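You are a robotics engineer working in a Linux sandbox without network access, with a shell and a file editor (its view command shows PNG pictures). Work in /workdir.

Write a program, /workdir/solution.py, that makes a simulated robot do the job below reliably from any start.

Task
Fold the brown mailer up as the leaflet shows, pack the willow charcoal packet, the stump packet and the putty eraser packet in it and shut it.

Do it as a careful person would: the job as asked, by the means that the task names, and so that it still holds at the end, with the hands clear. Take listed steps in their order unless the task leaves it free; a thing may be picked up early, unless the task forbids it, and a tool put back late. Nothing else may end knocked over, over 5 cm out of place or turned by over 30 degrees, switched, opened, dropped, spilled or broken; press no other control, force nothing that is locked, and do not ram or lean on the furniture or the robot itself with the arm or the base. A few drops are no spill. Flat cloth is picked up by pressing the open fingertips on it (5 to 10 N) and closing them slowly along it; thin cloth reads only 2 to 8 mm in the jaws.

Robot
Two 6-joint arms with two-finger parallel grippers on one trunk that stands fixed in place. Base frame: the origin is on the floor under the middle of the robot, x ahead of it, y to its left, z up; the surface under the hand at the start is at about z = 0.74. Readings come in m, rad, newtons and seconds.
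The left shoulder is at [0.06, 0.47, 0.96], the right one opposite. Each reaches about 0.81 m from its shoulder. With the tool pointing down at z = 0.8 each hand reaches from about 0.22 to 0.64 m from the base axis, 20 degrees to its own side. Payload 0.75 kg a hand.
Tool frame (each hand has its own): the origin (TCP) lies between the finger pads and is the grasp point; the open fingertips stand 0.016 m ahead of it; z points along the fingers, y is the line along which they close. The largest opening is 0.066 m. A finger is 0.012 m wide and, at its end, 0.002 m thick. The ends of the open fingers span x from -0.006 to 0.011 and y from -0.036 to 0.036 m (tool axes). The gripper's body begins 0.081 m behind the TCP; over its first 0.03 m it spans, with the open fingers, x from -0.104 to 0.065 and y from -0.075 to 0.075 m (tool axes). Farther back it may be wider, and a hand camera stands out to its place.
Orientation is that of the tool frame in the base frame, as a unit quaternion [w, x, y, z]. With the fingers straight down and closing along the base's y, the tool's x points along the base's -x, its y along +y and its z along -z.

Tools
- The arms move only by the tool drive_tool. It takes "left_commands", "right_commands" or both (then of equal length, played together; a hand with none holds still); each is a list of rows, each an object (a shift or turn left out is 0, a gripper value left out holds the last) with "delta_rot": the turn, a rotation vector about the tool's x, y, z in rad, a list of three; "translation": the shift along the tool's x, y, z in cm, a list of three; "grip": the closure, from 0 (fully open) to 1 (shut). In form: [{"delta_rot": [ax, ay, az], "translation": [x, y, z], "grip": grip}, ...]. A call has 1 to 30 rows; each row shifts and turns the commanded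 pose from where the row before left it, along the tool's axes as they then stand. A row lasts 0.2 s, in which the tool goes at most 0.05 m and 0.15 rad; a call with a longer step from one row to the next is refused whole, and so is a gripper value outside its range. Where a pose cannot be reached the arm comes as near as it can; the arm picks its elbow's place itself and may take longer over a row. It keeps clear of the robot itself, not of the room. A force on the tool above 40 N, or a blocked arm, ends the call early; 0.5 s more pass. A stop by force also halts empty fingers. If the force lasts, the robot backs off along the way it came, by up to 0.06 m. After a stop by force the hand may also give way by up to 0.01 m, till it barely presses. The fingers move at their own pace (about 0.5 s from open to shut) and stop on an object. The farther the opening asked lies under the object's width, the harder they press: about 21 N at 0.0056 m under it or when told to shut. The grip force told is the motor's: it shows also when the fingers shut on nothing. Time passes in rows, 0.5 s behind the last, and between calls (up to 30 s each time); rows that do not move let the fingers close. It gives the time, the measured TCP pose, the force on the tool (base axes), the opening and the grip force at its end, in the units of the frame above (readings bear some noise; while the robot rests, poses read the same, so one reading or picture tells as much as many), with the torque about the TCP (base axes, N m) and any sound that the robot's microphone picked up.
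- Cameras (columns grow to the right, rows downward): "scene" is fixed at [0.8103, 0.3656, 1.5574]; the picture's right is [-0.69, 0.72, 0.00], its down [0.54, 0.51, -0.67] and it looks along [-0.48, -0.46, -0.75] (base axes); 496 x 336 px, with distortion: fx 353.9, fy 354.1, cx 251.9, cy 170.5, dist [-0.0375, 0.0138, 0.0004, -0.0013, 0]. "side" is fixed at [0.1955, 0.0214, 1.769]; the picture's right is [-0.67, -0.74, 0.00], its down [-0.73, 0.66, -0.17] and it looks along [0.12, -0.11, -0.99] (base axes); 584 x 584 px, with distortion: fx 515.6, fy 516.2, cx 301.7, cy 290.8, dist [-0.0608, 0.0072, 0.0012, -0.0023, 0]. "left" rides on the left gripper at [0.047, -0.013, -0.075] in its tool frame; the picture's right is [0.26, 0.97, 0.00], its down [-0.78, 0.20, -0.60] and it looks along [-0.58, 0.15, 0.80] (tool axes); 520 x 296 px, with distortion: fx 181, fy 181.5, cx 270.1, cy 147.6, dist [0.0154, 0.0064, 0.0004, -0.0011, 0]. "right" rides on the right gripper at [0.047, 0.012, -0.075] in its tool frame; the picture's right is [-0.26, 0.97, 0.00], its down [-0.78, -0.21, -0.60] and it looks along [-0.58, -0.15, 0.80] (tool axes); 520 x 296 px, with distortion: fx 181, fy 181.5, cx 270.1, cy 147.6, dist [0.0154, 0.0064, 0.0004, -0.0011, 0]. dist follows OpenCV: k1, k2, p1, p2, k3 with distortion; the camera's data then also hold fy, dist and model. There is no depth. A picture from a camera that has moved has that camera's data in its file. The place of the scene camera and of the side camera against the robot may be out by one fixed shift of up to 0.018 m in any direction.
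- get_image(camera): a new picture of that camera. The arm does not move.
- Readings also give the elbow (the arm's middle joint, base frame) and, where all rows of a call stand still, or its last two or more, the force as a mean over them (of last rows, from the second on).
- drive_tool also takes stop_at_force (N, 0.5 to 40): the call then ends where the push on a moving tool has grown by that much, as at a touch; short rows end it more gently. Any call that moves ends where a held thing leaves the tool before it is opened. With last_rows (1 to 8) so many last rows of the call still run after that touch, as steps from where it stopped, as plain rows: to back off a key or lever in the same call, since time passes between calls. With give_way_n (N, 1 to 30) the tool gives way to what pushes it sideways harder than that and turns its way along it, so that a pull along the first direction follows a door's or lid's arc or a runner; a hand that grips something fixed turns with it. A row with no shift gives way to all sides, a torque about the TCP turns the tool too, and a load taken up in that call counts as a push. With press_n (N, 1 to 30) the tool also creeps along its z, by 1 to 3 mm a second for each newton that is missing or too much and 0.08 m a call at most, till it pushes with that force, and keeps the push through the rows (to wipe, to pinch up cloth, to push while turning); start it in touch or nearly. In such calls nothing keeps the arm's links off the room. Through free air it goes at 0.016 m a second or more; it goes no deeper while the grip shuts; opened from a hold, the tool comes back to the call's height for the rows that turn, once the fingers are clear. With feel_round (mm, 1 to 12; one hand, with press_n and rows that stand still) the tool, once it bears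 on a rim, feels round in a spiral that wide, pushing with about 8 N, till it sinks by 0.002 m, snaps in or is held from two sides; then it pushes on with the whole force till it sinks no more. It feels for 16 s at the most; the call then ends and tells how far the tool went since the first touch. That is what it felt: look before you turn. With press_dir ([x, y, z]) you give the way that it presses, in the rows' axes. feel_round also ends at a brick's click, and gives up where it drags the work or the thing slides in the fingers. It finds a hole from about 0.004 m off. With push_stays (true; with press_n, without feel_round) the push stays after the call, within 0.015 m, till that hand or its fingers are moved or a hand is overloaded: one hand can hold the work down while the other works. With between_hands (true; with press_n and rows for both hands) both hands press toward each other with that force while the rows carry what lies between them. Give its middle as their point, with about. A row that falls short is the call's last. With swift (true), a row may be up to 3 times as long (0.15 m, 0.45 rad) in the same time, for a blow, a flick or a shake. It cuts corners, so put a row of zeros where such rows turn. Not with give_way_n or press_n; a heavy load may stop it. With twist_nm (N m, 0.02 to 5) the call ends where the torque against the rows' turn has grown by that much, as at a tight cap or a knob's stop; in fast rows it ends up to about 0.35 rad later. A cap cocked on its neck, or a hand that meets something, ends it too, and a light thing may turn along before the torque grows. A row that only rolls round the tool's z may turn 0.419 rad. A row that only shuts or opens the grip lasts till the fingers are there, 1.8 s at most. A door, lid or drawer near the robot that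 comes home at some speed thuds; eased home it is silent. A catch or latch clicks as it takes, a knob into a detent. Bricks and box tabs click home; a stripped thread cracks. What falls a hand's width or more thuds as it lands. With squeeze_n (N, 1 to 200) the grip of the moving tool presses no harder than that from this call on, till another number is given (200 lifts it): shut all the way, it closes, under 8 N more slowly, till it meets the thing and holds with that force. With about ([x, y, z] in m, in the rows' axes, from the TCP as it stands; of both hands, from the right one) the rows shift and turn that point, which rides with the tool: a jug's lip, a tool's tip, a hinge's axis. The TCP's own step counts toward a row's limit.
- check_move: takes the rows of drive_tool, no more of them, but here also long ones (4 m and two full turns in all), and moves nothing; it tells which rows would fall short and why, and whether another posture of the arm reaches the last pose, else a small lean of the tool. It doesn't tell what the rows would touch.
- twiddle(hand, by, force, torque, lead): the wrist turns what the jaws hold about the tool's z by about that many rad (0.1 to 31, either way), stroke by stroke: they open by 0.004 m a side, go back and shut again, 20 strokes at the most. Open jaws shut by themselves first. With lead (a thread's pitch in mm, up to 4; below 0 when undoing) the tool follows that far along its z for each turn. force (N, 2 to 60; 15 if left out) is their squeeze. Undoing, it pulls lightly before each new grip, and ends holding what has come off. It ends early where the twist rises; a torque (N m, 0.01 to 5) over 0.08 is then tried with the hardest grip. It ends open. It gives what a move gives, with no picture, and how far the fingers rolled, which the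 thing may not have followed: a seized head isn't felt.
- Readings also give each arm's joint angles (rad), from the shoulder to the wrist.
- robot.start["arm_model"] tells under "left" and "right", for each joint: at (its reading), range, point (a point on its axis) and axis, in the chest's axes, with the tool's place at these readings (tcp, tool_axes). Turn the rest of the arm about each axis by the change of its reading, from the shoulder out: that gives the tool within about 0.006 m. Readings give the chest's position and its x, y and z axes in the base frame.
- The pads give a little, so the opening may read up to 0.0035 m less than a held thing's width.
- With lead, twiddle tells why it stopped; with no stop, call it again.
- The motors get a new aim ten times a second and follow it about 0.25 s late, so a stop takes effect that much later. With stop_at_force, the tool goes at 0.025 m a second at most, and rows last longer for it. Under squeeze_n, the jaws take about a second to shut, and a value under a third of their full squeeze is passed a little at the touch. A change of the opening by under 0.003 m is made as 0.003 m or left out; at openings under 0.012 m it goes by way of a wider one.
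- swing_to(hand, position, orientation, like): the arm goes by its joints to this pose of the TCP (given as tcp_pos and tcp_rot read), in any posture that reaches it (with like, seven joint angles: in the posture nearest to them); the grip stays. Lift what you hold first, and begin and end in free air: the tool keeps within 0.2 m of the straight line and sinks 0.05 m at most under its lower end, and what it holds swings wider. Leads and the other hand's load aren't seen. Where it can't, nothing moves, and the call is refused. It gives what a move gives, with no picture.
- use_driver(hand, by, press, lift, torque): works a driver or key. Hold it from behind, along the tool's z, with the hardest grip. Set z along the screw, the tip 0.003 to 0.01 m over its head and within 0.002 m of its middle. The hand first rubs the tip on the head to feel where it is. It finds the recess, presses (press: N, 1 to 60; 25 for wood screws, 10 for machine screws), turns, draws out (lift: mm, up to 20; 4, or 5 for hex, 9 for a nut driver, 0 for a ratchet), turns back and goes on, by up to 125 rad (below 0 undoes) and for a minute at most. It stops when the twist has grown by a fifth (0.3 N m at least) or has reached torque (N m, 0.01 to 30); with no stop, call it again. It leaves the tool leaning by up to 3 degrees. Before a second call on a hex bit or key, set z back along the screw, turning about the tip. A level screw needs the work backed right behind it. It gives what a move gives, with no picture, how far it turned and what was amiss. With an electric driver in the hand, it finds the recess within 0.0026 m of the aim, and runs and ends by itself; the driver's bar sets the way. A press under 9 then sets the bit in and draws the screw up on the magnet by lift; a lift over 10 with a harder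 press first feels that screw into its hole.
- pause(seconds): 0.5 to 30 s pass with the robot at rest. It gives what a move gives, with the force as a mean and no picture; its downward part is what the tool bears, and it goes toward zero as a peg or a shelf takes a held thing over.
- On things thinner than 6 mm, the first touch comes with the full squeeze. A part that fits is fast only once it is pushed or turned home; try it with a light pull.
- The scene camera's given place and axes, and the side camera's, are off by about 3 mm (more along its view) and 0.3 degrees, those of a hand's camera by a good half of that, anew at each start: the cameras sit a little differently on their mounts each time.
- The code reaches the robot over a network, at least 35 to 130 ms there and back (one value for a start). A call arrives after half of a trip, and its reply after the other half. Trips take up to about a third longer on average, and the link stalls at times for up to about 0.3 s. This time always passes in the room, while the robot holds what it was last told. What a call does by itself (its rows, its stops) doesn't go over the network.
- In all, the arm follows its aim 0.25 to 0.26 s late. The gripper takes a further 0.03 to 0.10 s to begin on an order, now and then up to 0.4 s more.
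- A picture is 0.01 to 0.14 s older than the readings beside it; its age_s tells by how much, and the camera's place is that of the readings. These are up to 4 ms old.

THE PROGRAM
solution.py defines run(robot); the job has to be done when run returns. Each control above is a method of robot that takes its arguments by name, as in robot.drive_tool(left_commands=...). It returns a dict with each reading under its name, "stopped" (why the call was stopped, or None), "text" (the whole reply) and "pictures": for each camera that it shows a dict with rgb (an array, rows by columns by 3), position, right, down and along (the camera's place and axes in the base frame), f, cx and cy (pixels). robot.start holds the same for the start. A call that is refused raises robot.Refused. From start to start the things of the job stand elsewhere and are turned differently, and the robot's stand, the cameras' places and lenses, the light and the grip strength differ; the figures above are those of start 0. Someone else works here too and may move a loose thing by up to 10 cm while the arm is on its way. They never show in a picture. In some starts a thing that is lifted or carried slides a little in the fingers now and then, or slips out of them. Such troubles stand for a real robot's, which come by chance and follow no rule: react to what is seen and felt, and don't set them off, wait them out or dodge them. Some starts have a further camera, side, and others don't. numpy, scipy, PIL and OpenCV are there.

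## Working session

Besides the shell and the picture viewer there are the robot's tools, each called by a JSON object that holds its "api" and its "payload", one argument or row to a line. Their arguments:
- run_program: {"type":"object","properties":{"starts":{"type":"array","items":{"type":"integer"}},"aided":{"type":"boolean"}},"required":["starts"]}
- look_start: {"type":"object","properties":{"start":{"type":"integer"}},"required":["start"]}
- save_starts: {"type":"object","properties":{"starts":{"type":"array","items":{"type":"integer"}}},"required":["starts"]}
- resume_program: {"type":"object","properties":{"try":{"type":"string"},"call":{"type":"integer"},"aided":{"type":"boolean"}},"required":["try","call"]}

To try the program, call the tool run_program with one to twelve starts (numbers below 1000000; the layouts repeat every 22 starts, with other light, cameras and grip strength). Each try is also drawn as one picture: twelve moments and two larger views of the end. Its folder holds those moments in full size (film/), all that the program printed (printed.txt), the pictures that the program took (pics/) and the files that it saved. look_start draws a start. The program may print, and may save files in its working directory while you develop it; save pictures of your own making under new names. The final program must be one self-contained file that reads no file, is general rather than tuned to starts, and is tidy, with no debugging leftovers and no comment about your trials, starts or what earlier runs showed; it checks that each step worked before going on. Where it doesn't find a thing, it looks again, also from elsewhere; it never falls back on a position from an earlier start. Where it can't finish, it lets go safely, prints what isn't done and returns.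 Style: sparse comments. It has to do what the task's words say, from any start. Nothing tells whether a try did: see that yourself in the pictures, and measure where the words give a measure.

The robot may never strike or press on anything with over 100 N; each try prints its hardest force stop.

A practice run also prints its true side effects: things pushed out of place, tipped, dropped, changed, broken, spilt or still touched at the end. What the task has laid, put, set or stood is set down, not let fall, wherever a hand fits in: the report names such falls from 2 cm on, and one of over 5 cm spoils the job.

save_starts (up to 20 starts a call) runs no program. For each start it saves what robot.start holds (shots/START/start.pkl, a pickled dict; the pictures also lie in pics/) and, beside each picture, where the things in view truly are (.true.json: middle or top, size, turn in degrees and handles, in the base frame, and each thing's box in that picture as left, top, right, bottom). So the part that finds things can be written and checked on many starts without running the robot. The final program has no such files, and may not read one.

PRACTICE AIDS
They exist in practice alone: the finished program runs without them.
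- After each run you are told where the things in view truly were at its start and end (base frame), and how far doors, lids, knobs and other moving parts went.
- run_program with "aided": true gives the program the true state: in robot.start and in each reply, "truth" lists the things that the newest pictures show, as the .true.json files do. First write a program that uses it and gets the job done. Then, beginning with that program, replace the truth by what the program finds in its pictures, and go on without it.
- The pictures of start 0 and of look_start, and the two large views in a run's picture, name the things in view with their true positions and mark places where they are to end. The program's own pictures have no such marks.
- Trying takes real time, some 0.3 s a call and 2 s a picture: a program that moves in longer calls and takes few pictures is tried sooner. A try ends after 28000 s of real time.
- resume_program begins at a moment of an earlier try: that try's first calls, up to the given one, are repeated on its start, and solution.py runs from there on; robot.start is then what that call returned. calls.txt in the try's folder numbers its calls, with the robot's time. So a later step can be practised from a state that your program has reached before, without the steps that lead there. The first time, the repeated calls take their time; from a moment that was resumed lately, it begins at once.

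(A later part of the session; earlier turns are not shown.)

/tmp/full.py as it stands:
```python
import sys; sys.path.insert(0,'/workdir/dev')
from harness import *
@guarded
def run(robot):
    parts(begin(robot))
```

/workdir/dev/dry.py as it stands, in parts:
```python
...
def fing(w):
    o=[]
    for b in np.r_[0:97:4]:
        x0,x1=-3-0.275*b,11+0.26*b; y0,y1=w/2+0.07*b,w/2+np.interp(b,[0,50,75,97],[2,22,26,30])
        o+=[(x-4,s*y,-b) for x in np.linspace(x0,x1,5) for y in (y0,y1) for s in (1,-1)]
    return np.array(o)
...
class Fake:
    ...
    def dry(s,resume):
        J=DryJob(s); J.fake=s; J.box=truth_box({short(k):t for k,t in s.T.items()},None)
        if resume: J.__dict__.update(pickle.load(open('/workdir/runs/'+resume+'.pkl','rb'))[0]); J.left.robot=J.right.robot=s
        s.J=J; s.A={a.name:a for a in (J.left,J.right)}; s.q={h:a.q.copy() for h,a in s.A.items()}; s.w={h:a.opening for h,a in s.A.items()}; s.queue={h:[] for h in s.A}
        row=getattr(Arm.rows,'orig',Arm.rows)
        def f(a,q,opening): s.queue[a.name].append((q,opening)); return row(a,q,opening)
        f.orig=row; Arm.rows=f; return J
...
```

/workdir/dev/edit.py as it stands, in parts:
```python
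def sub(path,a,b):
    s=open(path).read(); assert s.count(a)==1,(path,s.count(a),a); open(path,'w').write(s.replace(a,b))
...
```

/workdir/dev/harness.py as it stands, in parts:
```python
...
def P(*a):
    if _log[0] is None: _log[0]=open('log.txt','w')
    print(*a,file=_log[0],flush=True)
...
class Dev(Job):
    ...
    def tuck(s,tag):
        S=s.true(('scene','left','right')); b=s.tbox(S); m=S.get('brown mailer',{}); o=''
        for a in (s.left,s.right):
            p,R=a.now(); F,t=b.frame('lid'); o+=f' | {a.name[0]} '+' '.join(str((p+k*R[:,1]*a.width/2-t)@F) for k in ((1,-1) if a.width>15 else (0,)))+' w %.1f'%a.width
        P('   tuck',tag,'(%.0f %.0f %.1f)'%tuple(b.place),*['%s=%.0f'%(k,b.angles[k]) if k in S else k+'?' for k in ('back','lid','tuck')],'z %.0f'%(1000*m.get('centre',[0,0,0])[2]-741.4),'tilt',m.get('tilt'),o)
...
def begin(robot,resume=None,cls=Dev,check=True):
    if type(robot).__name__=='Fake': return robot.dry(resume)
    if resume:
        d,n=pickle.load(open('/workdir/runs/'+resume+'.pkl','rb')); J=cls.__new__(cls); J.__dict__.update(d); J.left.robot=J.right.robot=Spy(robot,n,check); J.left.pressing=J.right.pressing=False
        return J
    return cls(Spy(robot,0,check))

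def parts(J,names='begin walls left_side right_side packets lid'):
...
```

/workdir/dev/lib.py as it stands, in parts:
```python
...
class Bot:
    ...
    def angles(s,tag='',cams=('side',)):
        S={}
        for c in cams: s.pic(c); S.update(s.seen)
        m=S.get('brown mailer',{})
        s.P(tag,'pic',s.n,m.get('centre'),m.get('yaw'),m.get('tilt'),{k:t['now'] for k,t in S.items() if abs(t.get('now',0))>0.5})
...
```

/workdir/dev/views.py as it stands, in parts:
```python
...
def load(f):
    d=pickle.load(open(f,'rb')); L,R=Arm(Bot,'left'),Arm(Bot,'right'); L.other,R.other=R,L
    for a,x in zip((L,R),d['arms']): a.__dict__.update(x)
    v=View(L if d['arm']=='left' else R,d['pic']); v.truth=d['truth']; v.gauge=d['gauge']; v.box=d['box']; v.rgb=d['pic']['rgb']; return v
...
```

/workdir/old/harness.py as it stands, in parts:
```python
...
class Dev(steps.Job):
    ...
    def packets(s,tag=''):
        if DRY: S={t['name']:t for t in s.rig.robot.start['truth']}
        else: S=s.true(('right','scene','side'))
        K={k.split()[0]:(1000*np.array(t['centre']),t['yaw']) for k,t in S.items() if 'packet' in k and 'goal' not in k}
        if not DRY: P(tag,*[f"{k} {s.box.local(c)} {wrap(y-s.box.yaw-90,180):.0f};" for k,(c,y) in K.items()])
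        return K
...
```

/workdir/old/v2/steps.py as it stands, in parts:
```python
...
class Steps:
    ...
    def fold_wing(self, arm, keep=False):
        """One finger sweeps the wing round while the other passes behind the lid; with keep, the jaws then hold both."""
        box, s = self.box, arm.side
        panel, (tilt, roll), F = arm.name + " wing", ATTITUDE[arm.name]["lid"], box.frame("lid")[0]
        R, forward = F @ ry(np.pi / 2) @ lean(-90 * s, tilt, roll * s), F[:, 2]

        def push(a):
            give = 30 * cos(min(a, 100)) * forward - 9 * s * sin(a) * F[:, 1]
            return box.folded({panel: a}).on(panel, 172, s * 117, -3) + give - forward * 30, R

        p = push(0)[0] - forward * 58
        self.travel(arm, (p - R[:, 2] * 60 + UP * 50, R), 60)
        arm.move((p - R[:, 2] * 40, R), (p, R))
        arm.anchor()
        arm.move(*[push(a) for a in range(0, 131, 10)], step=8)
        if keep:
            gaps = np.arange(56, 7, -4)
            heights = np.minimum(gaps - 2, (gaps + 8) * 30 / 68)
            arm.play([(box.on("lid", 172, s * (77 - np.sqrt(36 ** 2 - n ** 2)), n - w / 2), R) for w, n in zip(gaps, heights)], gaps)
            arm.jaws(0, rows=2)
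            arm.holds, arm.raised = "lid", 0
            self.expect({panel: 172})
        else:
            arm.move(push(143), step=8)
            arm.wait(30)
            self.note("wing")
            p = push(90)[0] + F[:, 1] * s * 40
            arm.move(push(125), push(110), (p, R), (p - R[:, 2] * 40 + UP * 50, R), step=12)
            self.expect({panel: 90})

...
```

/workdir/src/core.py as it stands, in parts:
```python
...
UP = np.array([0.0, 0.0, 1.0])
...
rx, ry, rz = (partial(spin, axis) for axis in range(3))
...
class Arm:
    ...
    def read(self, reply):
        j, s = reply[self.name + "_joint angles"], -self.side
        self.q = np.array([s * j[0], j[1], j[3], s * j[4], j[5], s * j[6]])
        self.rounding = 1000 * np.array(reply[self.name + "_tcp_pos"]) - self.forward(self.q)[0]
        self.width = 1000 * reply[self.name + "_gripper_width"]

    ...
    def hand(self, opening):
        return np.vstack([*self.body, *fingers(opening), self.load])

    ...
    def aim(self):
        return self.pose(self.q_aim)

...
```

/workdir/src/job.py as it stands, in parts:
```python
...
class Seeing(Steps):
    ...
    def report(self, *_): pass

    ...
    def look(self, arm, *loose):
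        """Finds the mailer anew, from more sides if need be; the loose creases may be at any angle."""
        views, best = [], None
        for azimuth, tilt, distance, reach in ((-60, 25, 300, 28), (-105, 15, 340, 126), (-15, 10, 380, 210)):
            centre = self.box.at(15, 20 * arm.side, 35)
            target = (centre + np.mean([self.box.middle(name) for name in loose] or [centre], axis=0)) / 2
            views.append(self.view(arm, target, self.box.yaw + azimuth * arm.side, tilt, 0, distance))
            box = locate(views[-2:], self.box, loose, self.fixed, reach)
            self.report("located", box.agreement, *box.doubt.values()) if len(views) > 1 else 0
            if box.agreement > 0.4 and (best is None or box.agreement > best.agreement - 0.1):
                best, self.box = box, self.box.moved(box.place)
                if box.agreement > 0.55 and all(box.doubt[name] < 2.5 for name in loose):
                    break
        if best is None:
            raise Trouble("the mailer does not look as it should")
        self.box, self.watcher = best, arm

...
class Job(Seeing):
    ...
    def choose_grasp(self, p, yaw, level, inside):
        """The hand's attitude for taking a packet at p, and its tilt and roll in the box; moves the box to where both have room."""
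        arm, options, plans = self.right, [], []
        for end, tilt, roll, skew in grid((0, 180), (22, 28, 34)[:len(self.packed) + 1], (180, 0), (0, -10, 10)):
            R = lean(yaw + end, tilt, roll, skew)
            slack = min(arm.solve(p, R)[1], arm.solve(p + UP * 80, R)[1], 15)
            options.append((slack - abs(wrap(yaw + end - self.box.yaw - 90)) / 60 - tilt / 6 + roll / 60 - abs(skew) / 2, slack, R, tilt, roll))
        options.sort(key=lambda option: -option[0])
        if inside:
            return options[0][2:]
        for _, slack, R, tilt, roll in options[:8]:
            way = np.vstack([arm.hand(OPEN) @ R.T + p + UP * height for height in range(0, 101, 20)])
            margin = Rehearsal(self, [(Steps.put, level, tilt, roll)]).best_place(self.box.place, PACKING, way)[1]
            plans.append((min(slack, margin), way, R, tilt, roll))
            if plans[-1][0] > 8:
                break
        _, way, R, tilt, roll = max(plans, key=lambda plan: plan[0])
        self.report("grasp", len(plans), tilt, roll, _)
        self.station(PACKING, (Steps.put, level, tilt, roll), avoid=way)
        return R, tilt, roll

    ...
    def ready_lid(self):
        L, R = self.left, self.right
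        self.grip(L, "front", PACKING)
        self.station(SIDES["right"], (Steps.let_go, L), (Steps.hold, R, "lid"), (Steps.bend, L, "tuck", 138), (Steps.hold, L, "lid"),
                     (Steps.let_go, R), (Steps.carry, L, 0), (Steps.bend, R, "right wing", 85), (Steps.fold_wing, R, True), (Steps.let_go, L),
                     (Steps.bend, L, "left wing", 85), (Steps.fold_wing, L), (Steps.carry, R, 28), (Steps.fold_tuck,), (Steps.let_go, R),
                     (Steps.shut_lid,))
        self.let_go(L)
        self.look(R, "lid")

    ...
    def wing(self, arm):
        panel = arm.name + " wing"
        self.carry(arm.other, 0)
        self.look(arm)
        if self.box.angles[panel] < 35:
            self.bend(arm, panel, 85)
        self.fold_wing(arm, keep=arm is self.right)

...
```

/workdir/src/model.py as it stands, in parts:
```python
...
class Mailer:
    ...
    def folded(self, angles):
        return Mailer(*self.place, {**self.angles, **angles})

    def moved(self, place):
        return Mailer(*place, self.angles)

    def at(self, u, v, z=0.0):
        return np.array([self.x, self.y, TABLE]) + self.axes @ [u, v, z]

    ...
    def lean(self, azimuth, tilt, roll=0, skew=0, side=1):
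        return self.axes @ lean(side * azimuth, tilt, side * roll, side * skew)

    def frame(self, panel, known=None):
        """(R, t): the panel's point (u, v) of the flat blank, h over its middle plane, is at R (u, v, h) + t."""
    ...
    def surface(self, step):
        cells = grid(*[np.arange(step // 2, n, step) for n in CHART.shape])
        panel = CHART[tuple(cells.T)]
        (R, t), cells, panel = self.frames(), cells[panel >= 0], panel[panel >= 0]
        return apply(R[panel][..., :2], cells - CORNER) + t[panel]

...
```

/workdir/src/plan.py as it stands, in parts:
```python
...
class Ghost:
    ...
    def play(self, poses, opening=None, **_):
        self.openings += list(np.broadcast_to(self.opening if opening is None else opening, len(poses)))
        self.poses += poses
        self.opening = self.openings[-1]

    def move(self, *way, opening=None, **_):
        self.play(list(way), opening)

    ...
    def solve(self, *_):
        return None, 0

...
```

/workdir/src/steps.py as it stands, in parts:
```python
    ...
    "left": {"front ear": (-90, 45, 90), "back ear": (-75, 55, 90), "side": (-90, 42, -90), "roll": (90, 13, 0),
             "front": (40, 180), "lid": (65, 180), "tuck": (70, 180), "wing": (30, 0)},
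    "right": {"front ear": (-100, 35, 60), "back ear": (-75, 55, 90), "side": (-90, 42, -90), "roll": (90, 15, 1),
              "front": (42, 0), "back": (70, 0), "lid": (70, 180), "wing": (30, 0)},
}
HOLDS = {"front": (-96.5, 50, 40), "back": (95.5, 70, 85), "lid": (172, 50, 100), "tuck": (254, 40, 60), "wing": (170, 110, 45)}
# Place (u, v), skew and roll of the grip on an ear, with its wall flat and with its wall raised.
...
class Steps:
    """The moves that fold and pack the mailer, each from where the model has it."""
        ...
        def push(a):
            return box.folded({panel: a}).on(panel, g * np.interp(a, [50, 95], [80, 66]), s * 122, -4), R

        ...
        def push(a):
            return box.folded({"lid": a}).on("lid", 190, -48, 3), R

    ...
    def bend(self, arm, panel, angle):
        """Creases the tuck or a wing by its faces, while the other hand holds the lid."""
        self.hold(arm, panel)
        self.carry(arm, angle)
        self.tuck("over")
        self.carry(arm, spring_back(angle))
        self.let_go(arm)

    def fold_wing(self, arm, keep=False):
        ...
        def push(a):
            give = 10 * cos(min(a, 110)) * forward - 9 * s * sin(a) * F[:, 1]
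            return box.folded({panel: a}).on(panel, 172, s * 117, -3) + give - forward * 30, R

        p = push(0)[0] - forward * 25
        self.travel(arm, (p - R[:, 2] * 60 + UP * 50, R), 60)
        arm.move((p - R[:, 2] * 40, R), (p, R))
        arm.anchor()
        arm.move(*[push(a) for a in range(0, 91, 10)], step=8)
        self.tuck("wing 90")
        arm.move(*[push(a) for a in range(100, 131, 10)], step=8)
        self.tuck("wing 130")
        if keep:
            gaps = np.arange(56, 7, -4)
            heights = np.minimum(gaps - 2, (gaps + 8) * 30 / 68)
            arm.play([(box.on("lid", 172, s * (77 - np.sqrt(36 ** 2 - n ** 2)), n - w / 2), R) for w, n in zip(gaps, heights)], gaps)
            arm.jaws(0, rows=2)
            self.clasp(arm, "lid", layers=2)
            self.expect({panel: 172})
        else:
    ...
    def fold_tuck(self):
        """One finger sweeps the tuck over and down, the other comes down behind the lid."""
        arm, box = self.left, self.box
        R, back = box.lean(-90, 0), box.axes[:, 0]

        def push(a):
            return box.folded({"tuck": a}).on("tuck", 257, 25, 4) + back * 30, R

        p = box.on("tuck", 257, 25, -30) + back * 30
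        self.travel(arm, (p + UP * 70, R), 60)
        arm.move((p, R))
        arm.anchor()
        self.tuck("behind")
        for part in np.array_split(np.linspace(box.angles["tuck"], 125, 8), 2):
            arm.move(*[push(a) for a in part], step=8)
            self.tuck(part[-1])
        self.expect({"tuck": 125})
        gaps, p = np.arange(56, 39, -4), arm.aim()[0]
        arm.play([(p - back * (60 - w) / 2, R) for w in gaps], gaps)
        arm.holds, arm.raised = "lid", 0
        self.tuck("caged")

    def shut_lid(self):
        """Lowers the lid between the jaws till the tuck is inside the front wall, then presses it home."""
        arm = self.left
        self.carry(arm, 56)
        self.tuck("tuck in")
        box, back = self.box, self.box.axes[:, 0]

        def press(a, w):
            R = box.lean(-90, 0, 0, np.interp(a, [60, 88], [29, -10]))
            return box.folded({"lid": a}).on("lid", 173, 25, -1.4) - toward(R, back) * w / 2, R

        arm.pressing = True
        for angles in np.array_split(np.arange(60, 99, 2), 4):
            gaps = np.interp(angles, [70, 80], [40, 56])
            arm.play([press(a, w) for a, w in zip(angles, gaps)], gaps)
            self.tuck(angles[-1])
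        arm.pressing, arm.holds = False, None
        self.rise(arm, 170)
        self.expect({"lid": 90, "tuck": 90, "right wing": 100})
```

```bash
cd /workdir && cat dev/harness.py dev/dry.py dev/log.sh dev/alldry.sh dev/edit.py; cat solution.py; nproc; free -g
```

```text
"dev job: logging, checkpoints, truth beside the estimate"
import sys,os,pickle,inspect,time; sys.path[:0]=['/workdir/src','/workdir/dev']
from job import *
import job
np.set_printoptions(precision=1,suppress=True,linewidth=220)
_log=[None]
def P(*a):
    if _log[0] is None: _log[0]=open('log.txt','w')
    print(*a,file=_log[0],flush=True)
def short(n): return n.replace('brown mailer ','').replace('lid wing','wing').replace('tuck flap','tuck').replace('wall top','top').replace(' wall','')
PIVOT={'front':(-51.5,0),'back':(51.5,0),'lid':(114.5,0),'tuck':(214.3,0)}
for n,s in (('left',1),('right',-1)):
    PIVOT.update({n+' front ear':(-83.7,s*85),n+' back ear':(83.7,s*85),n+' wing':(162.85,s*77.1),n+' outer':(0,s*88.3),n+' top':(0,s*151.25),n+' inner':(0,s*158.1)})
class Spy:
    "counts and logs the calls"
    def __init__(s,robot,n=0,check=True): s.r=robot; s.n=n; s.start=robot.start; s.Refused=robot.Refused; s.check=check; s.t=0; s.truth={}; s.last=None; s.pic=None
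    def __getattr__(s,name):
        if name.startswith('__'): raise AttributeError(name)
        def f(**k):
            if name=='drive_tool' and s.check:
                c=s.r.check_move(**{a:b for a,b in k.items() if a.endswith('commands')}); s.n+=1
                if c['text']!='every row is in reach': P('  CHECK',s.n,c['text'][:300])
            o=getattr(s.r,name)(**k); s.n+=1
            if name!='get_image':
                s.t=o.get('t',s.t); s.last=o
                t=[l for l in o['text'].split('\n') if l and not l.startswith(('left','right','chest','t:','stops so'))]
                if t or o['stopped']: P('  call',s.n,str(t or o['stopped'])[:250])
            else:
                if 'heard' in o.get('text',''): P('  pic call',s.n,o['text'][-80:])
                s.truth={short(t['name']):t for t in o.get('truth',[])}; s.pic=o['pictures'][k['camera']]
            return o
        return f
def truth_box(S,old):
    m=S.get('brown mailer'); ang={k:t['now'] for k,t in S.items() if k in PANELS and 'now' in t}
    A=dict(old.angles) if old else dict.fromkeys(PANELS,0.0); A.update(ang); M=Mailer(0,0,0,A)
    a=[];x=[]
    if m: a.append([0,0]); x.append(m['centre'][:2])
    for k in ang:
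        p=PANELS[k][0]; ok=True
        while p!='base': ok&=p in ang; p=PANELS[p][0]
        if ok: a.append(M.on(k,*PIVOT[k])[:2]); x.append(S[k]['pivot'][:2])
    if len(a)<3: return Mailer(*old.place,A)
    a=np.array(a)@[1,1j]; x=1000*np.array(x)@[1,1j]; yaw=np.angle(((x-x.mean())*(a-a.mean()).conj()).sum()); c=x.mean()-np.exp(1j*yaw)*a.mean()
    return Mailer(c.real,c.imag,np.degrees(yaw),A)
def ab(k): return k.replace('left ','L').replace('right ','R').replace('front ear','fe').replace('back ear','be')
def show(b,S=None): return '(%.0f %.0f %.1f) '%tuple(b.place)+' '.join('%s=%.0f%s'%(ab(k),a,'?' if S and k not in S else '') for k,a in b.angles.items() if abs(a)>1.7)
_last={}
def brief(b,S):
    "only the creases that changed since they were last shown"
    o=[k for k in b.angles if k in S and abs(b.angles[k]-_last.get(k,0))>2.5]; _last.update({k:b.angles[k] for k in o})
    return '(%.0f %.0f %.1f) '%tuple(b.place)+' '.join('%s=%.0f'%(ab(k),b.angles[k]) for k in o) if S else ''
class Dev(Job):
    notes=True; gauge=np.zeros(3); extra=('scene',)
    @property
    def spy(s): return s.left.robot
    def G(s,place):
        "true place -> own frame"
        return np.r_[(rz(np.radians(s.gauge[2]))@[*place[:2],0])[:2]+s.gauge[:2],place[2]+s.gauge[2]]
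    def true(s,cams,S=None):
        S=dict(S or {})
        for c in cams: s.spy.get_image(camera=c); S.update(s.spy.truth)
        return S
    def tbox(s,S):
        b=truth_box(S,s.box)
        return b if (b.place==s.box.place).all() else b.moved(s.G(b.place))
    @property
    def aided(s): return 'truth' in s.spy.start
    def snap(s,arm):
        v=super().snap(arm); v.picture=s.spy.pic; v.truth=s.spy.truth; v.n=s.spy.n; s.views=getattr(s,'views',[])[-3:]+[v]
        pickle.dump(dict(arm=arm.name,pic=s.spy.pic,arms=[{k:x for k,x in a.__dict__.items() if k not in('robot','other')} for a in (s.left,s.right)],truth=v.truth,box=s.box,gauge=s.gauge),open('v%04d.pkl'%v.n,'wb'))
        return v
    def report(s,tag,*a):
        if tag=='survey': s.survey=getattr(s,'survey','')+' %.2f'%a[0]; return
        P(tag,*['%.2f'%x if isinstance(x,float) else x for x in a])
    def calibrate(s):
        s.survey=''
        try: super().calibrate()
        finally: P('CAL',s.survey,'box',s.box.place,*[f'{a.name} {np.degrees(a.offsets)} {a.shift}' for a in (s.left,s.right)])
        S=s.true(('scene',),s.spy.truth) if s.aided else {}
        if 'brown mailer' in S:
            t=truth_box(S,None); a=s.box.yaw-t.yaw; s.gauge=np.r_[s.box.place[:2]-(rz(np.radians(a))@[t.x,t.y,0])[:2],a]; P('true',t.place)
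    def free_hands(s):
        import traceback; e=sys.exc_info()[1]
        P('TROUBLE #%d'%s.spy.n,s.doing,'|',repr(e),[f'{t.name}:{t.lineno}' for t in traceback.extract_tb(e.__traceback__)][1:]); super().free_hands()
    def look(s,arm,*loose):
        before=s.box; t0=time.process_time(); n0=s.spy.n
        try: super().look(arm,*loose)
        finally:
            est=s.box; v=s.views[-1]; o=''; b=est; S={}
            if s.aided:
                S=s.true(s.extra,v.truth); b=s.tbox(S); m=S.get('brown mailer',{})
                o='| z %.0f tilt %s err %s '%(1000*m.get('centre',[0,0,0.7414])[2]-741.4,m.get('tilt'),est.place-b.place)+' '.join('%s%+.0f'%(ab(k),est.angles[k]-b.angles[k]) for k in b.angles if k in S and abs(est.angles[k]-b.angles[k])>3)
            pickle.dump(dict(views=[w.n for w in s.views if w.n>n0],before=before,fixed=s.fixed,loose=loose,truth=b,seen=list(S),est=est),open('l%04d.pkl'%v.n,'wb'))
            P('look',arm.name[0],'#%d t%.0f'%(v.n,s.spy.t),'(%.0f %.0f %.1f)'%tuple(est.place),*['%s=%.0f'%(ab(k),est.angles[k]) for k in loose],'ag %.2f'%getattr(est,'agreement',0),o)
    def spot(s,view,name,near=None):
        f=super().spot(view,name,near); t=view.truth.get(name+' packet')
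        if f and t: e=f[0]-s.G([*(1000*np.array(t['centre'][:2])),t['yaw']]); P('     err',np.r_[e[:2],wrap(e[2],180),f[1]+748-1000*t['centre'][2]],'local',s.box.local(np.r_[f[0][:2],TABLE]))
        return f
    def note(s,tag):
        if not s.notes: return
        S=s.true(('scene',)) if s.aided else {}; b=s.tbox(S)
        P('   ',tag,'#%d'%s.spy.n,brief(b,S),*[f'| {a.name[0]} at {b.local(a.now()[0])} err {(a.now()[0]-a.aim()[0])@b.axes} w {a.width:.1f}' for a in (s.left,s.right) if length(b.local(a.now()[0]))<250])
    def tips(s,tag,arm=None):
        if not s.notes: return
        a=arm or s.left; S=s.true((a.name,)) if s.aided else {}; b=s.tbox(S); p,R=a.now(); T=[b.local(p+k*R[:,1]*a.width/2) for k in (1,-1)]
        P('   ',tag,'#%d'%s.spy.n,brief(b,S),'tips',*T,'w %.1f'%a.width,'err',(p-a.aim()[0])@b.axes,'F',s.spy.last[a.name+'_contact_force'])
    def tab(s,tag,a):
        if not s.notes: return
        h=a.name; S=s.true((h,)) if s.aided else {}; b=s.tbox(S); A=[b.angles[f'{h} {k}'] for k in ('outer','top','inner')]
        P('   ',tag,'#%d'%s.spy.n,np.array(A),'tab',b.local(b.on(h+' inner',0,a.side*222.1))[1:].round(2).tolist(),'w %.1f'%a.width,'at',b.local(a.now()[0]),'f/b %.0f %.0f'%(b.angles['front'],b.angles['back']),'tilt',S.get('brown mailer',{}).get('tilt'),[k for k in ('outer','top','inner') if f'{h} {k}' not in S] or '')
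    def tuck(s,tag):
        S=s.true(('scene','left','right')); b=s.tbox(S); m=S.get('brown mailer',{}); o=''
        for a in (s.left,s.right):
            p,R=a.now(); F,t=b.frame('lid'); o+=f' | {a.name[0]} '+' '.join(str((p+k*R[:,1]*a.width/2-t)@F) for k in ((1,-1) if a.width>15 else (0,)))+' w %.1f'%a.width
        P('   tuck',tag,'(%.0f %.0f %.1f)'%tuple(b.place),*['%s=%.0f'%(k,b.angles[k]) if k in S else k+'?' for k in ('back','lid','tuck')],'z %.0f'%(1000*m.get('centre',[0,0,0])[2]-741.4),'tilt',m.get('tilt'),o)
    def save(s,name):
        r=s.spy; s.left.robot=s.right.robot=None; s.views=[]; s.seen=None; pickle.dump((s.__dict__,r.n),open(name+'.pkl','wb')); s.left.robot=s.right.robot=r; P('SAVED',name,'call',r.n)
def begin(robot,resume=None,cls=Dev,check=True):
    if type(robot).__name__=='Fake': return robot.dry(resume)
    if resume:
        d,n=pickle.load(open('/workdir/runs/'+resume+'.pkl','rb')); J=cls.__new__(cls); J.__dict__.update(d); J.left.robot=J.right.robot=Spy(robot,n,check); J.left.pressing=J.right.pressing=False
        return J
    return cls(Spy(robot,0,check))

def parts(J,names='begin walls left_side right_side packets lid'):
    try:
        for n in names.split(): getattr(J,n)(); J.save(n)
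        P('FINISHED t%.0f'%J.spy.t)
    except Exception as e:
        if type(J).__name__=='DryJob': raise
        J.free_hands()
    for a in (J.left,J.right):
        with suppress(Trouble): J.park(a)
def guarded(f):
    import traceback
    def run(robot):
        try: f(robot)
        except Exception as e:
            if type(robot).__name__=='Fake': raise
            P('ENDED',type(e).__name__,e,[f'{t.name}:{t.lineno}' for t in traceback.extract_tb(e.__traceback__)][2:])
    return run
"kinematic dry run with clearances: python3 dev/dry.py START [script] [-v]"
import sys,os,pickle,runpy,inspect; sys.path[:0]=['/workdir/src','/workdir/dev']
from harness import *
from truth import truth
KD=cKDTree
def boxpts(x,y,z,st=7):
    g=[np.linspace(a,b,max(2,int(abs(b-a)/st)+1)) for a,b in (x,y,z)]; G=np.stack(np.meshgrid(*g,indexing='ij'),-1)
    m=np.zeros(G.shape[:3],bool); m[[0,-1]]=m[:,[0,-1]]=m[:,:,[0,-1]]=True; return G[m]
def body(side):
    B={'rail':boxpts((-35,25),(-75,75),(-97,-130)),'motor':boxpts((-32,32),(-36,36),(-130,-230),10),'lump':boxpts((-110,-55),(-25,25),(-100,-165)),'cam':boxpts((30,65),(-13*side-18,-13*side+18),(-88,-118))}
    return np.vstack(list(B.values()))-[4,0,0],sum([[k]*len(v) for k,v in B.items()],[])
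BODY={'left':body(1),'right':body(-1)}
def fing(w):
    o=[]
    for b in np.r_[0:97:4]:
        x0,x1=-3-0.275*b,11+0.26*b; y0,y1=w/2+0.07*b,w/2+np.interp(b,[0,50,75,97],[2,22,26,30])
        o+=[(x-4,s*y,-b) for x in np.linspace(x0,x1,5) for y in (y0,y1) for s in (1,-1)]
    return np.array(o)
def links(a,q): e,w,_=a.links(q); return np.vstack([np.linspace(a.shoulder,e,15),np.linspace(e,w,20)])
class DryJob(Job):
    @property
    def spy(s): return s.fake
    def report(s,tag,*a):
        if tag!='survey': s.fake.say.append((tag,*a))
    def snap(s,arm): return None
    def save(s,n): pass
    def free_hands(s): raise RuntimeError('TROUBLE '+s.doing+' '+str(sys.exc_info()[1]))
    def spot_board(s,view): t=s.fake.T['stump packet']; s.room.board=np.array([*(1000*np.array(t['centre'][:2])),t['yaw']]); return s.room.board,1
    def calibrate(s):
        for arm,att in ((s.left,SURVEY[:-1]),(s.right,SURVEY),(s.left,SURVEY[-1:])):
            s.park(arm.other)
            for az,*r in att: t=s.box.at(40,0); s.view(arm,t,s.outward(arm,t)+az*arm.side,r[0],r[1]*arm.side,r[2])
        s.room.measure(s.box)
    def spot(s,view,name,near=None):
        s.fake.held=PACKETS[name][1][1]
        if near is s.box.place: return np.r_[s.box.at(-3,5)[:2],s.box.yaw+90],CARD+16*len(s.packed)
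        t=s.fake.T[name+' packet']; return np.r_[1000*np.array(t['centre'][:2]),t['yaw']],18
def still(views,box,loose,fixed,reach): box.agreement=1; box.doubt=dict.fromkeys(PANELS,1); return box
job.locate=still
class Fake:
    class Refused(Exception): pass
    def __init__(s,i):
        s.start=pickle.load(open(f'/workdir/shots/{i}/start.pkl','rb')); s.T=truth(i); s.held=3; s.t=0; s.rep={}; s.key=None; s.say=[]
    def dry(s,resume):
        J=DryJob(s); J.fake=s; J.box=truth_box({short(k):t for k,t in s.T.items()},None)
        if resume: J.__dict__.update(pickle.load(open('/workdir/runs/'+resume+'.pkl','rb'))[0]); J.left.robot=J.right.robot=s
        s.J=J; s.A={a.name:a for a in (J.left,J.right)}; s.q={h:a.q.copy() for h,a in s.A.items()}; s.w={h:a.opening for h,a in s.A.items()}; s.queue={h:[] for h in s.A}
        row=getattr(Arm.rows,'orig',Arm.rows)
        def f(a,q,opening): s.queue[a.name].append((q,opening)); return row(a,q,opening)
        f.orig=row; Arm.rows=f; return J
    def out(s):
        o={'text':'click' if any(f.function=='roll_side' for f in inspect.stack(0)) else '','stopped':None,'t':s.t}
        for h,a in s.A.items():
            q=s.q[h]; g=-a.side; o[h+'_joint angles']=[g*q[0],q[1],0,q[2],g*q[3],q[4],g*q[5]]; o[h+'_tcp_pos']=a.forward(q)[0]/1000; o[h+'_contact_force']=[0,0,0]; o[h+'_gripper_width']=max(s.w[h],s.grasp(h))/1000
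        return o
    def grasp(s,h):
        st=[f.function for f in inspect.stack(0)]
        return 54 if 'pinch_ear' in st else 6 if 'fold_wing' in st else s.held if 'transfer' in st and 'station' not in st and 'grip' not in st else 3
    def pause(s,seconds): s.t+=seconds; return s.out()
    def cloud(s,h):
        p,R=s.A[h].pose(s.q[h]); return BODY[h][0]@R.T+p,fing(s.w[h])@R.T+p,links(s.A[h],s.q[h])
    def put(s,k,v,info=''):
        r=s.rep.setdefault(s.key,{})
        if k not in r or v<r[k][0]: r[k]=(v,info)
    def drive_tool(s,**k):
        st=[(f.function,f.lineno) for f in inspect.stack(0) if f.filename.endswith(('steps.py','job.py'))]
        s.key=(s.J.doing.replace('folding the ','').replace(' panel',''),'/'.join(f for f,_ in st[2::-1])); travel=st[0][0]=='travel'
        box=s.J.box; tree=KD(box.surface(4)); room=s.J.room
        for h in s.A:
            for r in k.get(h+'_commands',[]):
                assert np.linalg.norm(r['translation'])<=5 and np.linalg.norm(r['delta_rot'])<=0.15,('long row',s.key,r)
            if not s.queue[h]: continue
            o='left' if h=='right' else 'right'; ob,of,ol=s.cloud(o); t1,t2=KD(np.vstack([ob,of])),KD(ol)
            for q,w in s.queue[h]:
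                s.q[h]=q.copy(); s.w[h]=float(w); s.t+=0.2; b,f,l=s.cloud(h); bf=np.vstack([b,f]); N=BODY[h][1]; at=box.local(s.A[h].pose(q)[0]).round(); u=dict(distance_upper_bound=100)
                s.put('hand',min(t1.query(bf[::3],**u)[0].min(),t2.query(bf[::5],**u)[0].min()-40,t1.query(l,**u)[0].min()-40,t2.query(l)[0].min()-80),at)
                s.put('room',room.gap(bf).min(),bf[room.gap(bf).argmin()].round()); s.put('wrist',room.gap(l[15:]).min()-35,at)
                if travel or '-v' in sys.argv:
                    s.put('table',b[:,2].min()-TABLE,N[b[:,2].argmin()]); d=tree.query(b,distance_upper_bound=15)[0]; s.put('card>'+N[d.argmin()],d.min(),at)
                if travel: s.put('card>finger',tree.query(f,distance_upper_bound=15)[0].min(),at)
            s.queue[h]=[]
        s.t+=0.7
        return s.out()
    def report(s,lim=5):
        if '-s' in sys.argv: print(' ; '.join(' '.join('%.0f'%x if isinstance(x,(float,int)) else str(x.round().astype(int)) if hasattr(x,'round') else x[:6] for x in t[1:]) for t in s.say))
        print('  margins',*['%.0f'%t[-1] for t in s.say if t[0] in('station','grasp')],'time %.0f'%s.t)
        for k,r in s.rep.items():
            t=[f'{n} {v:.0f} {i}' for n,(v,i) in r.items() if v<lim and not(n=='room' and k[1].endswith(('transfer','pick')))]
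            if t: print('   ',k[0],k[1],'|','; '.join(t))
if __name__=='__main__':
    os.makedirs('/tmp/dry',exist_ok=True); os.chdir('/tmp/dry'); a=[x for x in sys.argv[2:] if x[0]!='-']
    for i in sys.argv[1].split(','):
        F=Fake(int(i)); print('start',i,end='')
        try: runpy.run_path(a[0] if a else '/workdir/solution.py')['run'](F)
        except RuntimeError as e: print(e,F.key)
        finally: F.report()
cd /workdir; d=$(ls -d runs/*_start* | tail -1); echo $d; cat $d/log.txt | sed -E 's/ (Lfe|Lbe|Rfe|Rbe|Louter|Router|Ltop|Rtop|Linner|Rinner)=[0-9]+\??//g'
cd /workdir; (python3 dev/dry.py 0,1,2,3,4,5,6,7,8,9,10 > /tmp/d1.txt 2>&1 & python3 dev/dry.py 11,12,13,14,15,16,17,18,19,20,21 > /tmp/d2.txt 2>&1; wait); cat /tmp/d1.txt /tmp/d2.txt | sed -E 's/\[ */[/g; s/  +/ /g; s/ ; / /g; s/action\/|at_side\/|achieve\/|<lambda>\///g' | cut -c1-200
def sub(path,a,b):
    s=open(path).read(); assert s.count(a)==1,(path,s.count(a),a); open(path,'w').write(s.replace(a,b))
def between(path,a,z,b):
    s=open(path).read(); i=s.index(a); j=s.index(z,i+1) if z else len(s); open(path,'w').write(s[:i]+b+s[j:])
import sys; sys.path.insert(0,'/workdir/dev')
from harness import *
@guarded
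def run(robot):
    J=begin(robot,'082_start6/packets'); L,R=J.left,J.right
    for n in ('left','right'): J.expect(latched(n)); J.fixed|=set(latched(n))
    parts(J,'lid')
2
               total        used        free      shared  buff/cache   available
Mem:               3           0           3           0           0           3
Swap:              0           0           0
```

```bash
cd /workdir && cat > dev/build.py <<'EOF'
"src/*.py -> one file: python3 dev/build.py OUT"
import re,sys
out=[]
for name in ('core','model','see','steps','plan','job'):
    s=open(f'/workdir/src/{name}.py').read()
    s=re.sub(r'^from \w+ import \*\n','',s,flags=re.M)
    s=re.sub(r'^ +self\.(note|tips|tab|tuck|report)\(.*\n','',s,flags=re.M)
    s=re.sub(r'^    def note\(self.*\n    tips = .*\n\n','',s,flags=re.M)
    s=re.sub(r'^    def report\(self.*\n\n','',s,flags=re.M)
    out.append(s.strip('\n'))
head='''"""Folds the brown mailer, packs the three packets in it and shuts it."""\n\n'''
open(sys.argv[1],'w').write(head+'\n\n\n'.join(out)+'\n')
EOF
python3 - <<'EOF'
import sys; sys.path.insert(0,'/workdir/dev')
from edit import *
S='/workdir/src/steps.py'
sub(S,'"tuck": (70, 180), "wing": (30, 0)}','"tuck": (70, 180), "wing": (46, 0)}')
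sub(S,'"lid": (70, 180), "wing": (30, 0)}','"lid": (70, 180), "wing": (46, 0)}')
sub(S,'"wing": (170, 110, 45)','"wing": (165, 111, 45)')
EOF
time python3 dev/dry.py 6,13 /tmp/full.py -s -v | cut -c1-260 | grep -E "start|margins|wing|lid|tuck"
```

```text
start 6folding the right wing: the right arm cannot reach [399. -17. 855.]
TROUBLE folding the right wing the right arm cannot reach [399. -17. 855.] ('right wing', 'wing/bend/hold')
  margins 15 21 17 8 12 17 16 16 15 14 17 27 15 18 15 18 15 18 -50 time 841
    back start_wall/shift/carry | card>rail 1 [80. -3. 21.]
    bending the lid back achieve/open_lid/bend_lid | card>rail 0 [121. -48.  93.]; card>cam 0 [119. -48.  99.]; card>motor 1 [124. -48.  87.]
start 13folding the right wing: the right arm cannot reach [407.   8. 855.]
TROUBLE folding the right wing the right arm cannot reach [407.   8. 855.] ('right wing', 'wing/bend/hold')
  margins 15 14 16 16 15 15 14 14 14 17 27 15 18 14 14 12 12 -50 time 856
    bending the lid back achieve/open_lid/bend_lid | card>rail 0 [121. -48.  93.]; card>cam 0 [119. -48.  99.]; card>motor 1 [124. -48.  87.]
    tuck achieve/start_tuck/hold | room 3 [437. -71. 777.]
    right wing achieve/right_wing/let_go | room 3 [437. -71. 777.]
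real	0m27.923s
user	0m27.572s
sys	0m0.315s
```

```bash
cd /workdir && cat > /tmp/wing.py <<'EOF'
import sys,pickle; sys.path[:0]=['/workdir/src','/workdir/dev']
from harness import *
import steps
d,n=pickle.load(open('/workdir/runs/082_start6/packets.pkl','rb'))
for name in ('left','right'):
    arm=d[name]
    for tilt in (30,36,42,48,54):
      for roll in (0,180):
        o=[]
        for place in ((375,115,0),(360,140,-7),(390,100,7)):
            box=d['box'].moved(place).folded({'lid':0,'tuck':72,'left wing':0,'right wing':0})
            sl=[];gt=[];gb=[]
            for a in (0,20,40,60,70,80,85):
                b=box.folded({name+' wing':a}); R,t=b.frame(name+' wing')
                p,R=R@[165,111*arm.side,0]+t,R@ry(np.pi/2)@lean(-90*arm.side,tilt,roll*arm.side)
                sl.append(arm.solve(p,R)[1])
                Rt,tt=b.frame('tuck'); T=b.surface(3); loc=(T-tt)@Rt; T=T[(abs(loc[:,2])<0.1)&(loc[:,0]>215)]
                from dry import fing,BODY
                H=np.vstack([fing(3),BODY[name][0]])@R.T+p
                gt.append(cKDTree(T).query(H)[0].min())
            o.append(round(min(sl)))
        print(name,tilt,roll,'slack',o,'tuck gap',np.round(gt))
EOF
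python3 /tmp/wing.py
```

```text
left 30 0 slack [14, 12, 14] tuck gap [44. 36. 24. 10.  3.  1.  2.]
left 30 180 slack [13, 2, 13] tuck gap [44. 37. 25. 11.  4.  2.  2.]
left 36 0 slack [6, 2, 5] tuck gap [47. 42. 30. 16. 10.  2.  1.]
left 36 180 slack [5, 1, 4] tuck gap [48. 42. 30. 17. 11.  3.  2.]
left 42 0 slack [4, 1, 2] tuck gap [50. 46. 35. 22. 16. 10.  8.]
left 42 180 slack [5, 2, 3] tuck gap [51. 47. 36. 23. 17. 10.  9.]
left 48 0 slack [12, -4, 11] tuck gap [53. 50. 40. 28. 22. 16. 15.]
left 48 180 slack [14, 0, 12] tuck gap [53. 51. 41. 28. 23. 17. 16.]
left 54 0 slack [11, -6, 3] tuck gap [55. 53. 45. 33. 28. 23. 21.]
left 54 180 slack [17, -2, 12] tuck gap [55. 54. 45. 34. 29. 24. 22.]
right 30 0 slack [26, 25, 27] tuck gap [44. 36. 24. 10.  3.  1.  2.]
right 30 180 slack [5, 5, 3] tuck gap [44. 37. 25. 11.  4.  2.  2.]
right 36 0 slack [16, 16, 17] tuck gap [47. 42. 30. 16. 10.  2.  1.]
right 36 180 slack [8, 10, 7] tuck gap [48. 42. 30. 17. 11.  3.  2.]
right 42 0 slack [6, 7, 7] tuck gap [50. 46. 35. 22. 16. 10.  8.]
right 42 180 slack [4, 5, 5] tuck gap [51. 47. 36. 23. 17. 10.  9.]
right 48 0 slack [-3, -1, -2] tuck gap [53. 50. 40. 28. 22. 16. 15.]
right 48 180 slack [-3, -2, -2] tuck gap [53. 51. 41. 28. 23. 17. 16.]
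right 54 0 slack [1, 1, 0] tuck gap [55. 53. 45. 33. 28. 23. 21.]
right 54 180 slack [2, 3, 1] tuck gap [55. 54. 45. 34. 29. 24. 22.]
```

```bash
cd /workdir && python3 - <<'EOF'
import sys; sys.path.insert(0,'/workdir/dev')
from edit import *
S='/workdir/src/steps.py'; J='/workdir/src/job.py'
sub(S,'"tuck": (70, 180), "wing": (46, 0)}','"tuck": (70, 180), "wing": (30, 0)}')
sub(S,'"lid": (70, 180), "wing": (46, 0)}','"lid": (70, 180), "wing": (32, 0)}')
sub(S,'''        arm.move(*[push(a) for a in range(0, 91, 10)], step=8)
        self.tuck("wing 90")
        arm.move(*[push(a) for a in range(100, 131, 10)], step=8)
''','''        arm.move(*[push(a) for a in range(0, 131, 10)], step=8)
''')
sub(S,'''        self.tuck("behind")
        for part in np.array_split(np.linspace(box.angles["tuck"], 125, 8), 2):
            arm.move(*[push(a) for a in part], step=8)
            self.tuck(part[-1])
''','''        arm.move(*[push(a) for a in np.linspace(box.angles["tuck"], 125, 8)], step=8)
''')
sub(S,'''        for angles in np.array_split(np.arange(60, 99, 2), 4):
            gaps = np.interp(angles, [70, 80], [40, 56])
            arm.play([press(a, w) for a, w in zip(angles, gaps)], gaps)
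            self.tuck(angles[-1])
''','''        angles = np.arange(60, 99, 2)
        gaps = np.interp(angles, [70, 80], [40, 56])
        arm.play([press(a, w) for a, w in zip(angles, gaps)], gaps)
        self.tuck("pressed")
''')
sub(J,'(Steps.bend, R, "right wing", 85)','(Steps.bend, R, "right wing", 66)')
sub(J,'(Steps.bend, L, "left wing", 85)','(Steps.bend, L, "left wing", 66)')
sub(J,'''        if self.box.angles[panel] < 35:
            self.bend(arm, panel, 85)''','''        if self.box.angles[panel] < 22:
            self.bend(arm, panel, 66)''')
sub(J,'''            self.report("located", box.agreement, *box.doubt.values()) if len(views) > 1 else 0
''','''            self.report("located", len(views), box.agreement, *[box.doubt[name] for name in loose])
''')
sub('/workdir/dev/harness.py','''        P(tag,*['%.2f'%x if''','''        if tag=='located' and a[0]==1: return
        P(tag,*['%.2f'%x if''')
sub('/workdir/dev/dry.py',"if tag!='survey': s.fake","if tag not in('survey','located'): s.fake")
sub(J,'''        _, way, R, tilt, roll = max(plans, key=lambda plan: plan[0])
        self.report("grasp", len(plans), tilt, roll, _)
''','''        way, R, tilt, roll = max(plans, key=lambda plan: plan[0])[1:]
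        self.report("grasp", len(plans), tilt, roll, max(plan[0] for plan in plans))
''')
EOF
cp /tmp/full.py solution.py; time sh dev/alldry.sh
```

```text
start 0 margins 15 21 17 8 12 17 16 16 15 16 17 27 15 18 15 18 15 18 12 time 986
start 1 margins 16 21 16 18 17 11 11 20 17 17 27 15 18 15 18 15 18 11 time 958
start 2 margins 15 21 17 8 12 17 16 16 15 18 17 27 15 18 15 18 15 18 12 time 982
start 3 margins 15 14 16 18 17 16 16 15 18 17 27 15 18 15 18 15 18 12 time 955
start 4 margins 15 14 16 18 17 16 15 20 11 17 27 15 18 15 18 15 18 12 time 954
start 5 margins 15 14 16 17 16 13 12 21 15 17 27 15 18 15 18 15 18 14 time 964
start 6 margins 15 21 17 8 12 17 16 16 15 14 17 27 15 18 15 18 15 18 12 time 976
start 7 margins 15 14 16 18 17 16 16 15 16 17 27 15 18 15 18 15 18 12 time 951
start 8 margins 24 15 21 17 8 12 17 16 16 15 18 17 27 15 18 15 18 15 18 12 time 985
start 9 margins 15 14 16 18 17 16 16 15 22 17 27 15 18 15 18 15 18 12 time 947
start 10 margins 16 21 16 16 15 16 16 14 22 22 26 10 10 15 16 15 16 14 time 957
 packing the willow charcoal packet transfer/put/set_down | hand 1 [-3. 5. 32.]
start 11 margins 15 14 16 18 17 16 16 15 16 17 27 15 18 15 18 15 18 12 time 956
start 12 margins 15 14 16 18 17 16 12 22 18 17 27 15 18 15 18 15 18 12 time 951
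start 13 margins 15 14 16 16 15 15 14 14 14 17 27 15 18 14 14 12 12 13 time 992
start 14 margins 16 21 16 17 16 11 11 23 18 17 27 15 18 15 18 15 18 10 time 959
start 15 margins 24 15 21 17 8 12 17 16 15 14 21 17 27 15 18 15 18 15 17 12 time 1012
start 16 margins 15 21 17 8 12 17 16 16 15 14 17 27 15 18 15 18 15 18 12 time 974
start 17 margins 15 14 16 18 17 16 16 15 24 17 27 15 18 15 18 15 18 12 time 948
start 18 margins 16 21 11 18 16 4 7 10 10 9 17 15 17 15 16 6 6 7 time 980
 rolling in the left wall roll_side | room 5 [190. 230. 830.]
 rolling in the left wall let_go | room 3 [349. -67. 776.]
start 19 margins 15 14 16 18 17 16 16 15 15 17 27 15 18 15 18 15 22 12 time 953
start 20 margins 15 14 16 16 15 8 13 16 13 15 15 15 18 15 15 14 14 8 time 958
 packing the willow charcoal packet transfer/put/set_down | hand 1 [-3. 5. 32.]
 packing the stump packet transfer/put/set_down | hand 2 [-3. 5. 31.]
start 21 margins 15 14 16 16 15 14 9 14 10 17 27 15 18 15 18 15 18 11 time 959
 right back ear sweep_ear | room 5 [355. -68. 778.]
real	2m35.537s
user	5m1.901s
sys	0m2.797s
```

```bash
cd /workdir && cat > /tmp/t.py <<'EOF'
import sys; sys.path.insert(0,'/workdir/dev')
from harness import *
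import dry
old=Job.choose_grasp
def cg(self,p,yaw,level,inside):
    arm=self.right
    print('\npacket',p.round(),round(yaw),'box',self.box.place)
    for end in (0,180):
        for roll in (180,0):
            print('  end',end,'roll',roll,[[int(min(arm.solve(p,lean(yaw+end,t,roll,sk))[1],arm.solve(p+UP*80,lean(yaw+end,t,roll,sk))[1])) for sk in (0,-10,10)] for t in (22,28,34)])
    r=old(self,p,yaw,level,inside); print('  ->',r[1:],self.box.place)
    for roll in (0,180):
        o=[]
        for tilt in (22,28,34,40):
            R=self.box.lean(90,tilt,roll); q=arm.solve(self.box.at(-3,5,level+7),R)[0]
            a=arm.hand(50)@R.T+self.box.at(-3,5,level+7)
            pl,Rl=self.left.aim(); B=dry.BODY
            o.append(round(cKDTree(np.vstack([B['left'][0],dry.fing(3)])@Rl.T+pl).query(np.vstack([B['right'][0],dry.fing(50)])@R.T+self.box.at(-3,5,level+7))[0].min()))
        print('   gap to holder roll',roll,o)
    return r
Job.choose_grasp=cg
def run(robot): parts(begin(robot))
EOF
python3 dev/dry.py 10,20 /tmp/t.py
```

```text
start 10
packet [527. -70. 765.] -18 box [348. 112.   0.]
  end 0 roll 180 [[17, -19, 38], [26, -13, 36], [32, -4, 34]]
  end 0 roll 0 [[14, -19, 39], [23, -20, 36], [31, -6, 34]]
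  end 180 roll 180 [[-69, -38, -97], [-80, -50, -108], [-91, -61, -118]]
  end 180 roll 0 [[-65, -34, -93], [-76, -46, -104], [-87, -57, -115]]
  -> (np.int64(22), np.int64(0)) [320. 112.  -7.]
   gap to holder roll 0 [2, 2, 17, 33]
   gap to holder roll 180 [38, 41, 44, 47]

packet [ 501. -151.  765.] -18 box [320. 112.  -7.]
  end 0 roll 180 [[40, 52, 25], [38, 54, 23], [38, 53, 23]]
  end 0 roll 0 [[41, 52, 25], [39, 54, 23], [38, 53, 23]]
  end 180 roll 180 [[-4, 23, -31], [-21, 10, -43], [-29, -8, -54]]
  end 180 roll 0 [[0, 27, -27], [-20, 14, -39], [-25, 0, -50]]
  -> (np.int64(22), np.int64(180)) [320. 112.  -7.]
   gap to holder roll 0 [3, 12, 27, 41]
   gap to holder roll 180 [37, 39, 40, 41]

packet [ 474. -231.  765.] -18 box [320. 112.  -7.]
  end 0 roll 180 [[29, 43, 14], [27, 42, 13], [28, 41, 15]]
  end 0 roll 0 [[29, 44, 15], [28, 42, 13], [28, 42, 15]]
  end 180 roll 180 [[35, 45, 24], [28, 38, 17], [21, 31, 2]]
  end 180 roll 0 [[30, 24, 25], [29, 24, 18], [22, 24, 9]]
  -> (np.int64(22), np.int64(180)) [320. 112.  -7.]
   gap to holder roll 0 [7, 22, 37, 38]
   gap to holder roll 180 [32, 37, 38, 38]
  margins 16 21 16 16 15 16 16 14 22 22 26 10 10 15 16 15 16 14 time 957
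    packing the willow charcoal packet transfer/put/set_down | hand 1 [-3.  5. 32.]
start 20
packet [ 524. -230.  765.] -148 box [362. 112.   0.]
  end 0 roll 180 [[-18, -19, -14], [-32, -33, -28], [-49, -51, -46]]
  end 0 roll 0 [[-6, -8, -3], [-25, -27, -22], [-43, -45, -40]]
  end 180 roll 180 [[2, 6, 20], [4, 9, 15], [-1, 3, 10]]
  end 180 roll 0 [[18, 19, 24], [8, 10, 16], [0, 3, 11]]

packet [ 524. -230.  765.] -148 box [362. 112.   0.]
  end 0 roll 180 [[-18, -19, -14], [-32, -33, -28], [-49, -51, -46]]
  end 0 roll 0 [[-6, -8, -3], [-25, -27, -22], [-43, -45, -40]]
  end 180 roll 180 [[2, 6, 20], [4, 9, 15], [-1, 3, 10]]
  end 180 roll 0 [[18, 19, 24], [8, 10, 16], [0, 3, 11]]
  -> (np.int64(22), np.int64(0)) [376.  76.  -7.]
   gap to holder roll 0 [2, 2, 17, 33]
   gap to holder roll 180 [38, 41, 44, 47]
  -> (np.int64(22), np.int64(0)) [376.  76.  -7.]
   gap to holder roll 0 [2, 2, 17, 33]
   gap to holder roll 180 [38, 41, 44, 47]

packet [ 479. -158.  765.] -148 box [376.  76.  -7.]
  end 0 roll 180 [[-18, -14, -19], [-32, -28, -33], [-49, -46, -51]]
  end 0 roll 0 [[-6, -3, -8], [-25, -22, -27], [-43, -40, -45]]
  end 180 roll 180 [[2, 20, 6], [4, 15, 9], [-1, 10, 3]]
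  end 180 roll 0 [[18, 24, 19], [8, 16, 10], [0, 11, 3]]

packet [ 479. -158.  765.] -148 box [376.  76.  -7.]
  end 0 roll 180 [[-18, -14, -19], [-32, -28, -33], [-49, -46, -51]]
  end 0 roll 0 [[-6, -3, -8], [-25, -22, -27], [-43, -40, -45]]
  end 180 roll 180 [[2, 20, 6], [4, 15, 9], [-1, 10, 3]]
  end 180 roll 0 [[18, 24, 19], [8, 16, 10], [0, 11, 3]]
  -> (np.int64(22), np.int64(0)) [376.  76.  -7.]
   gap to holder roll 0 [3, 12, 27, 41]
   gap to holder roll 180 [37, 39, 40, 41]
  -> (np.int64(22), np.int64(0)) [376.  76.  -7.]
   gap to holder roll 0 [3, 12, 27, 41]
   gap to holder roll 180 [37, 39, 40, 41]

packet [434. -86. 765.] -148 box [376.  76.  -7.]
  end 0 roll 180 [[-25, -19, -32], [-43, -35, -50], [-60, -52, -67]]
  end 0 roll 0 [[-18, -11, -25], [-37, -28, -43], [-54, -46, -61]]
  end 180 roll 180 [[16, 29, -4], [12, 22, -4], [5, 18, -5]]
  end 180 roll 0 [[22, 30, 18], [13, 23, 8], [6, 19, -1]]

packet [434. -86. 765.] -148 box [376.  76.  -7.]
  end 0 roll 180 [[-25, -19, -32], [-43, -35, -50], [-60, -52, -67]]
  end 0 roll 0 [[-18, -11, -25], [-37, -28, -43], [-54, -46, -61]]
  end 180 roll 180 [[16, 29, -4], [12, 22, -4], [5, 18, -5]]
  end 180 roll 0 [[22, 30, 18], [13, 23, 8], [6, 19, -1]]
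  -> (np.int64(22), np.int64(180)) [376.  94.   0.]
   gap to holder roll 0 [7, 22, 37, 38]
   gap to holder roll 180 [32, 37, 38, 38]
  -> (np.int64(22), np.int64(180)) [376.  94.   0.]
   gap to holder roll 0 [7, 22, 37, 38]
   gap to holder roll 180 [32, 37, 38, 38]
  margins 15 14 16 16 15 8 13 16 13 15 15 15 18 15 15 14 14 8 time 958
    packing the willow charcoal packet transfer/put/set_down | hand 1 [-3.  5. 32.]
    packing the stump packet transfer/put/set_down | hand 2 [-3.  5. 31.]
```

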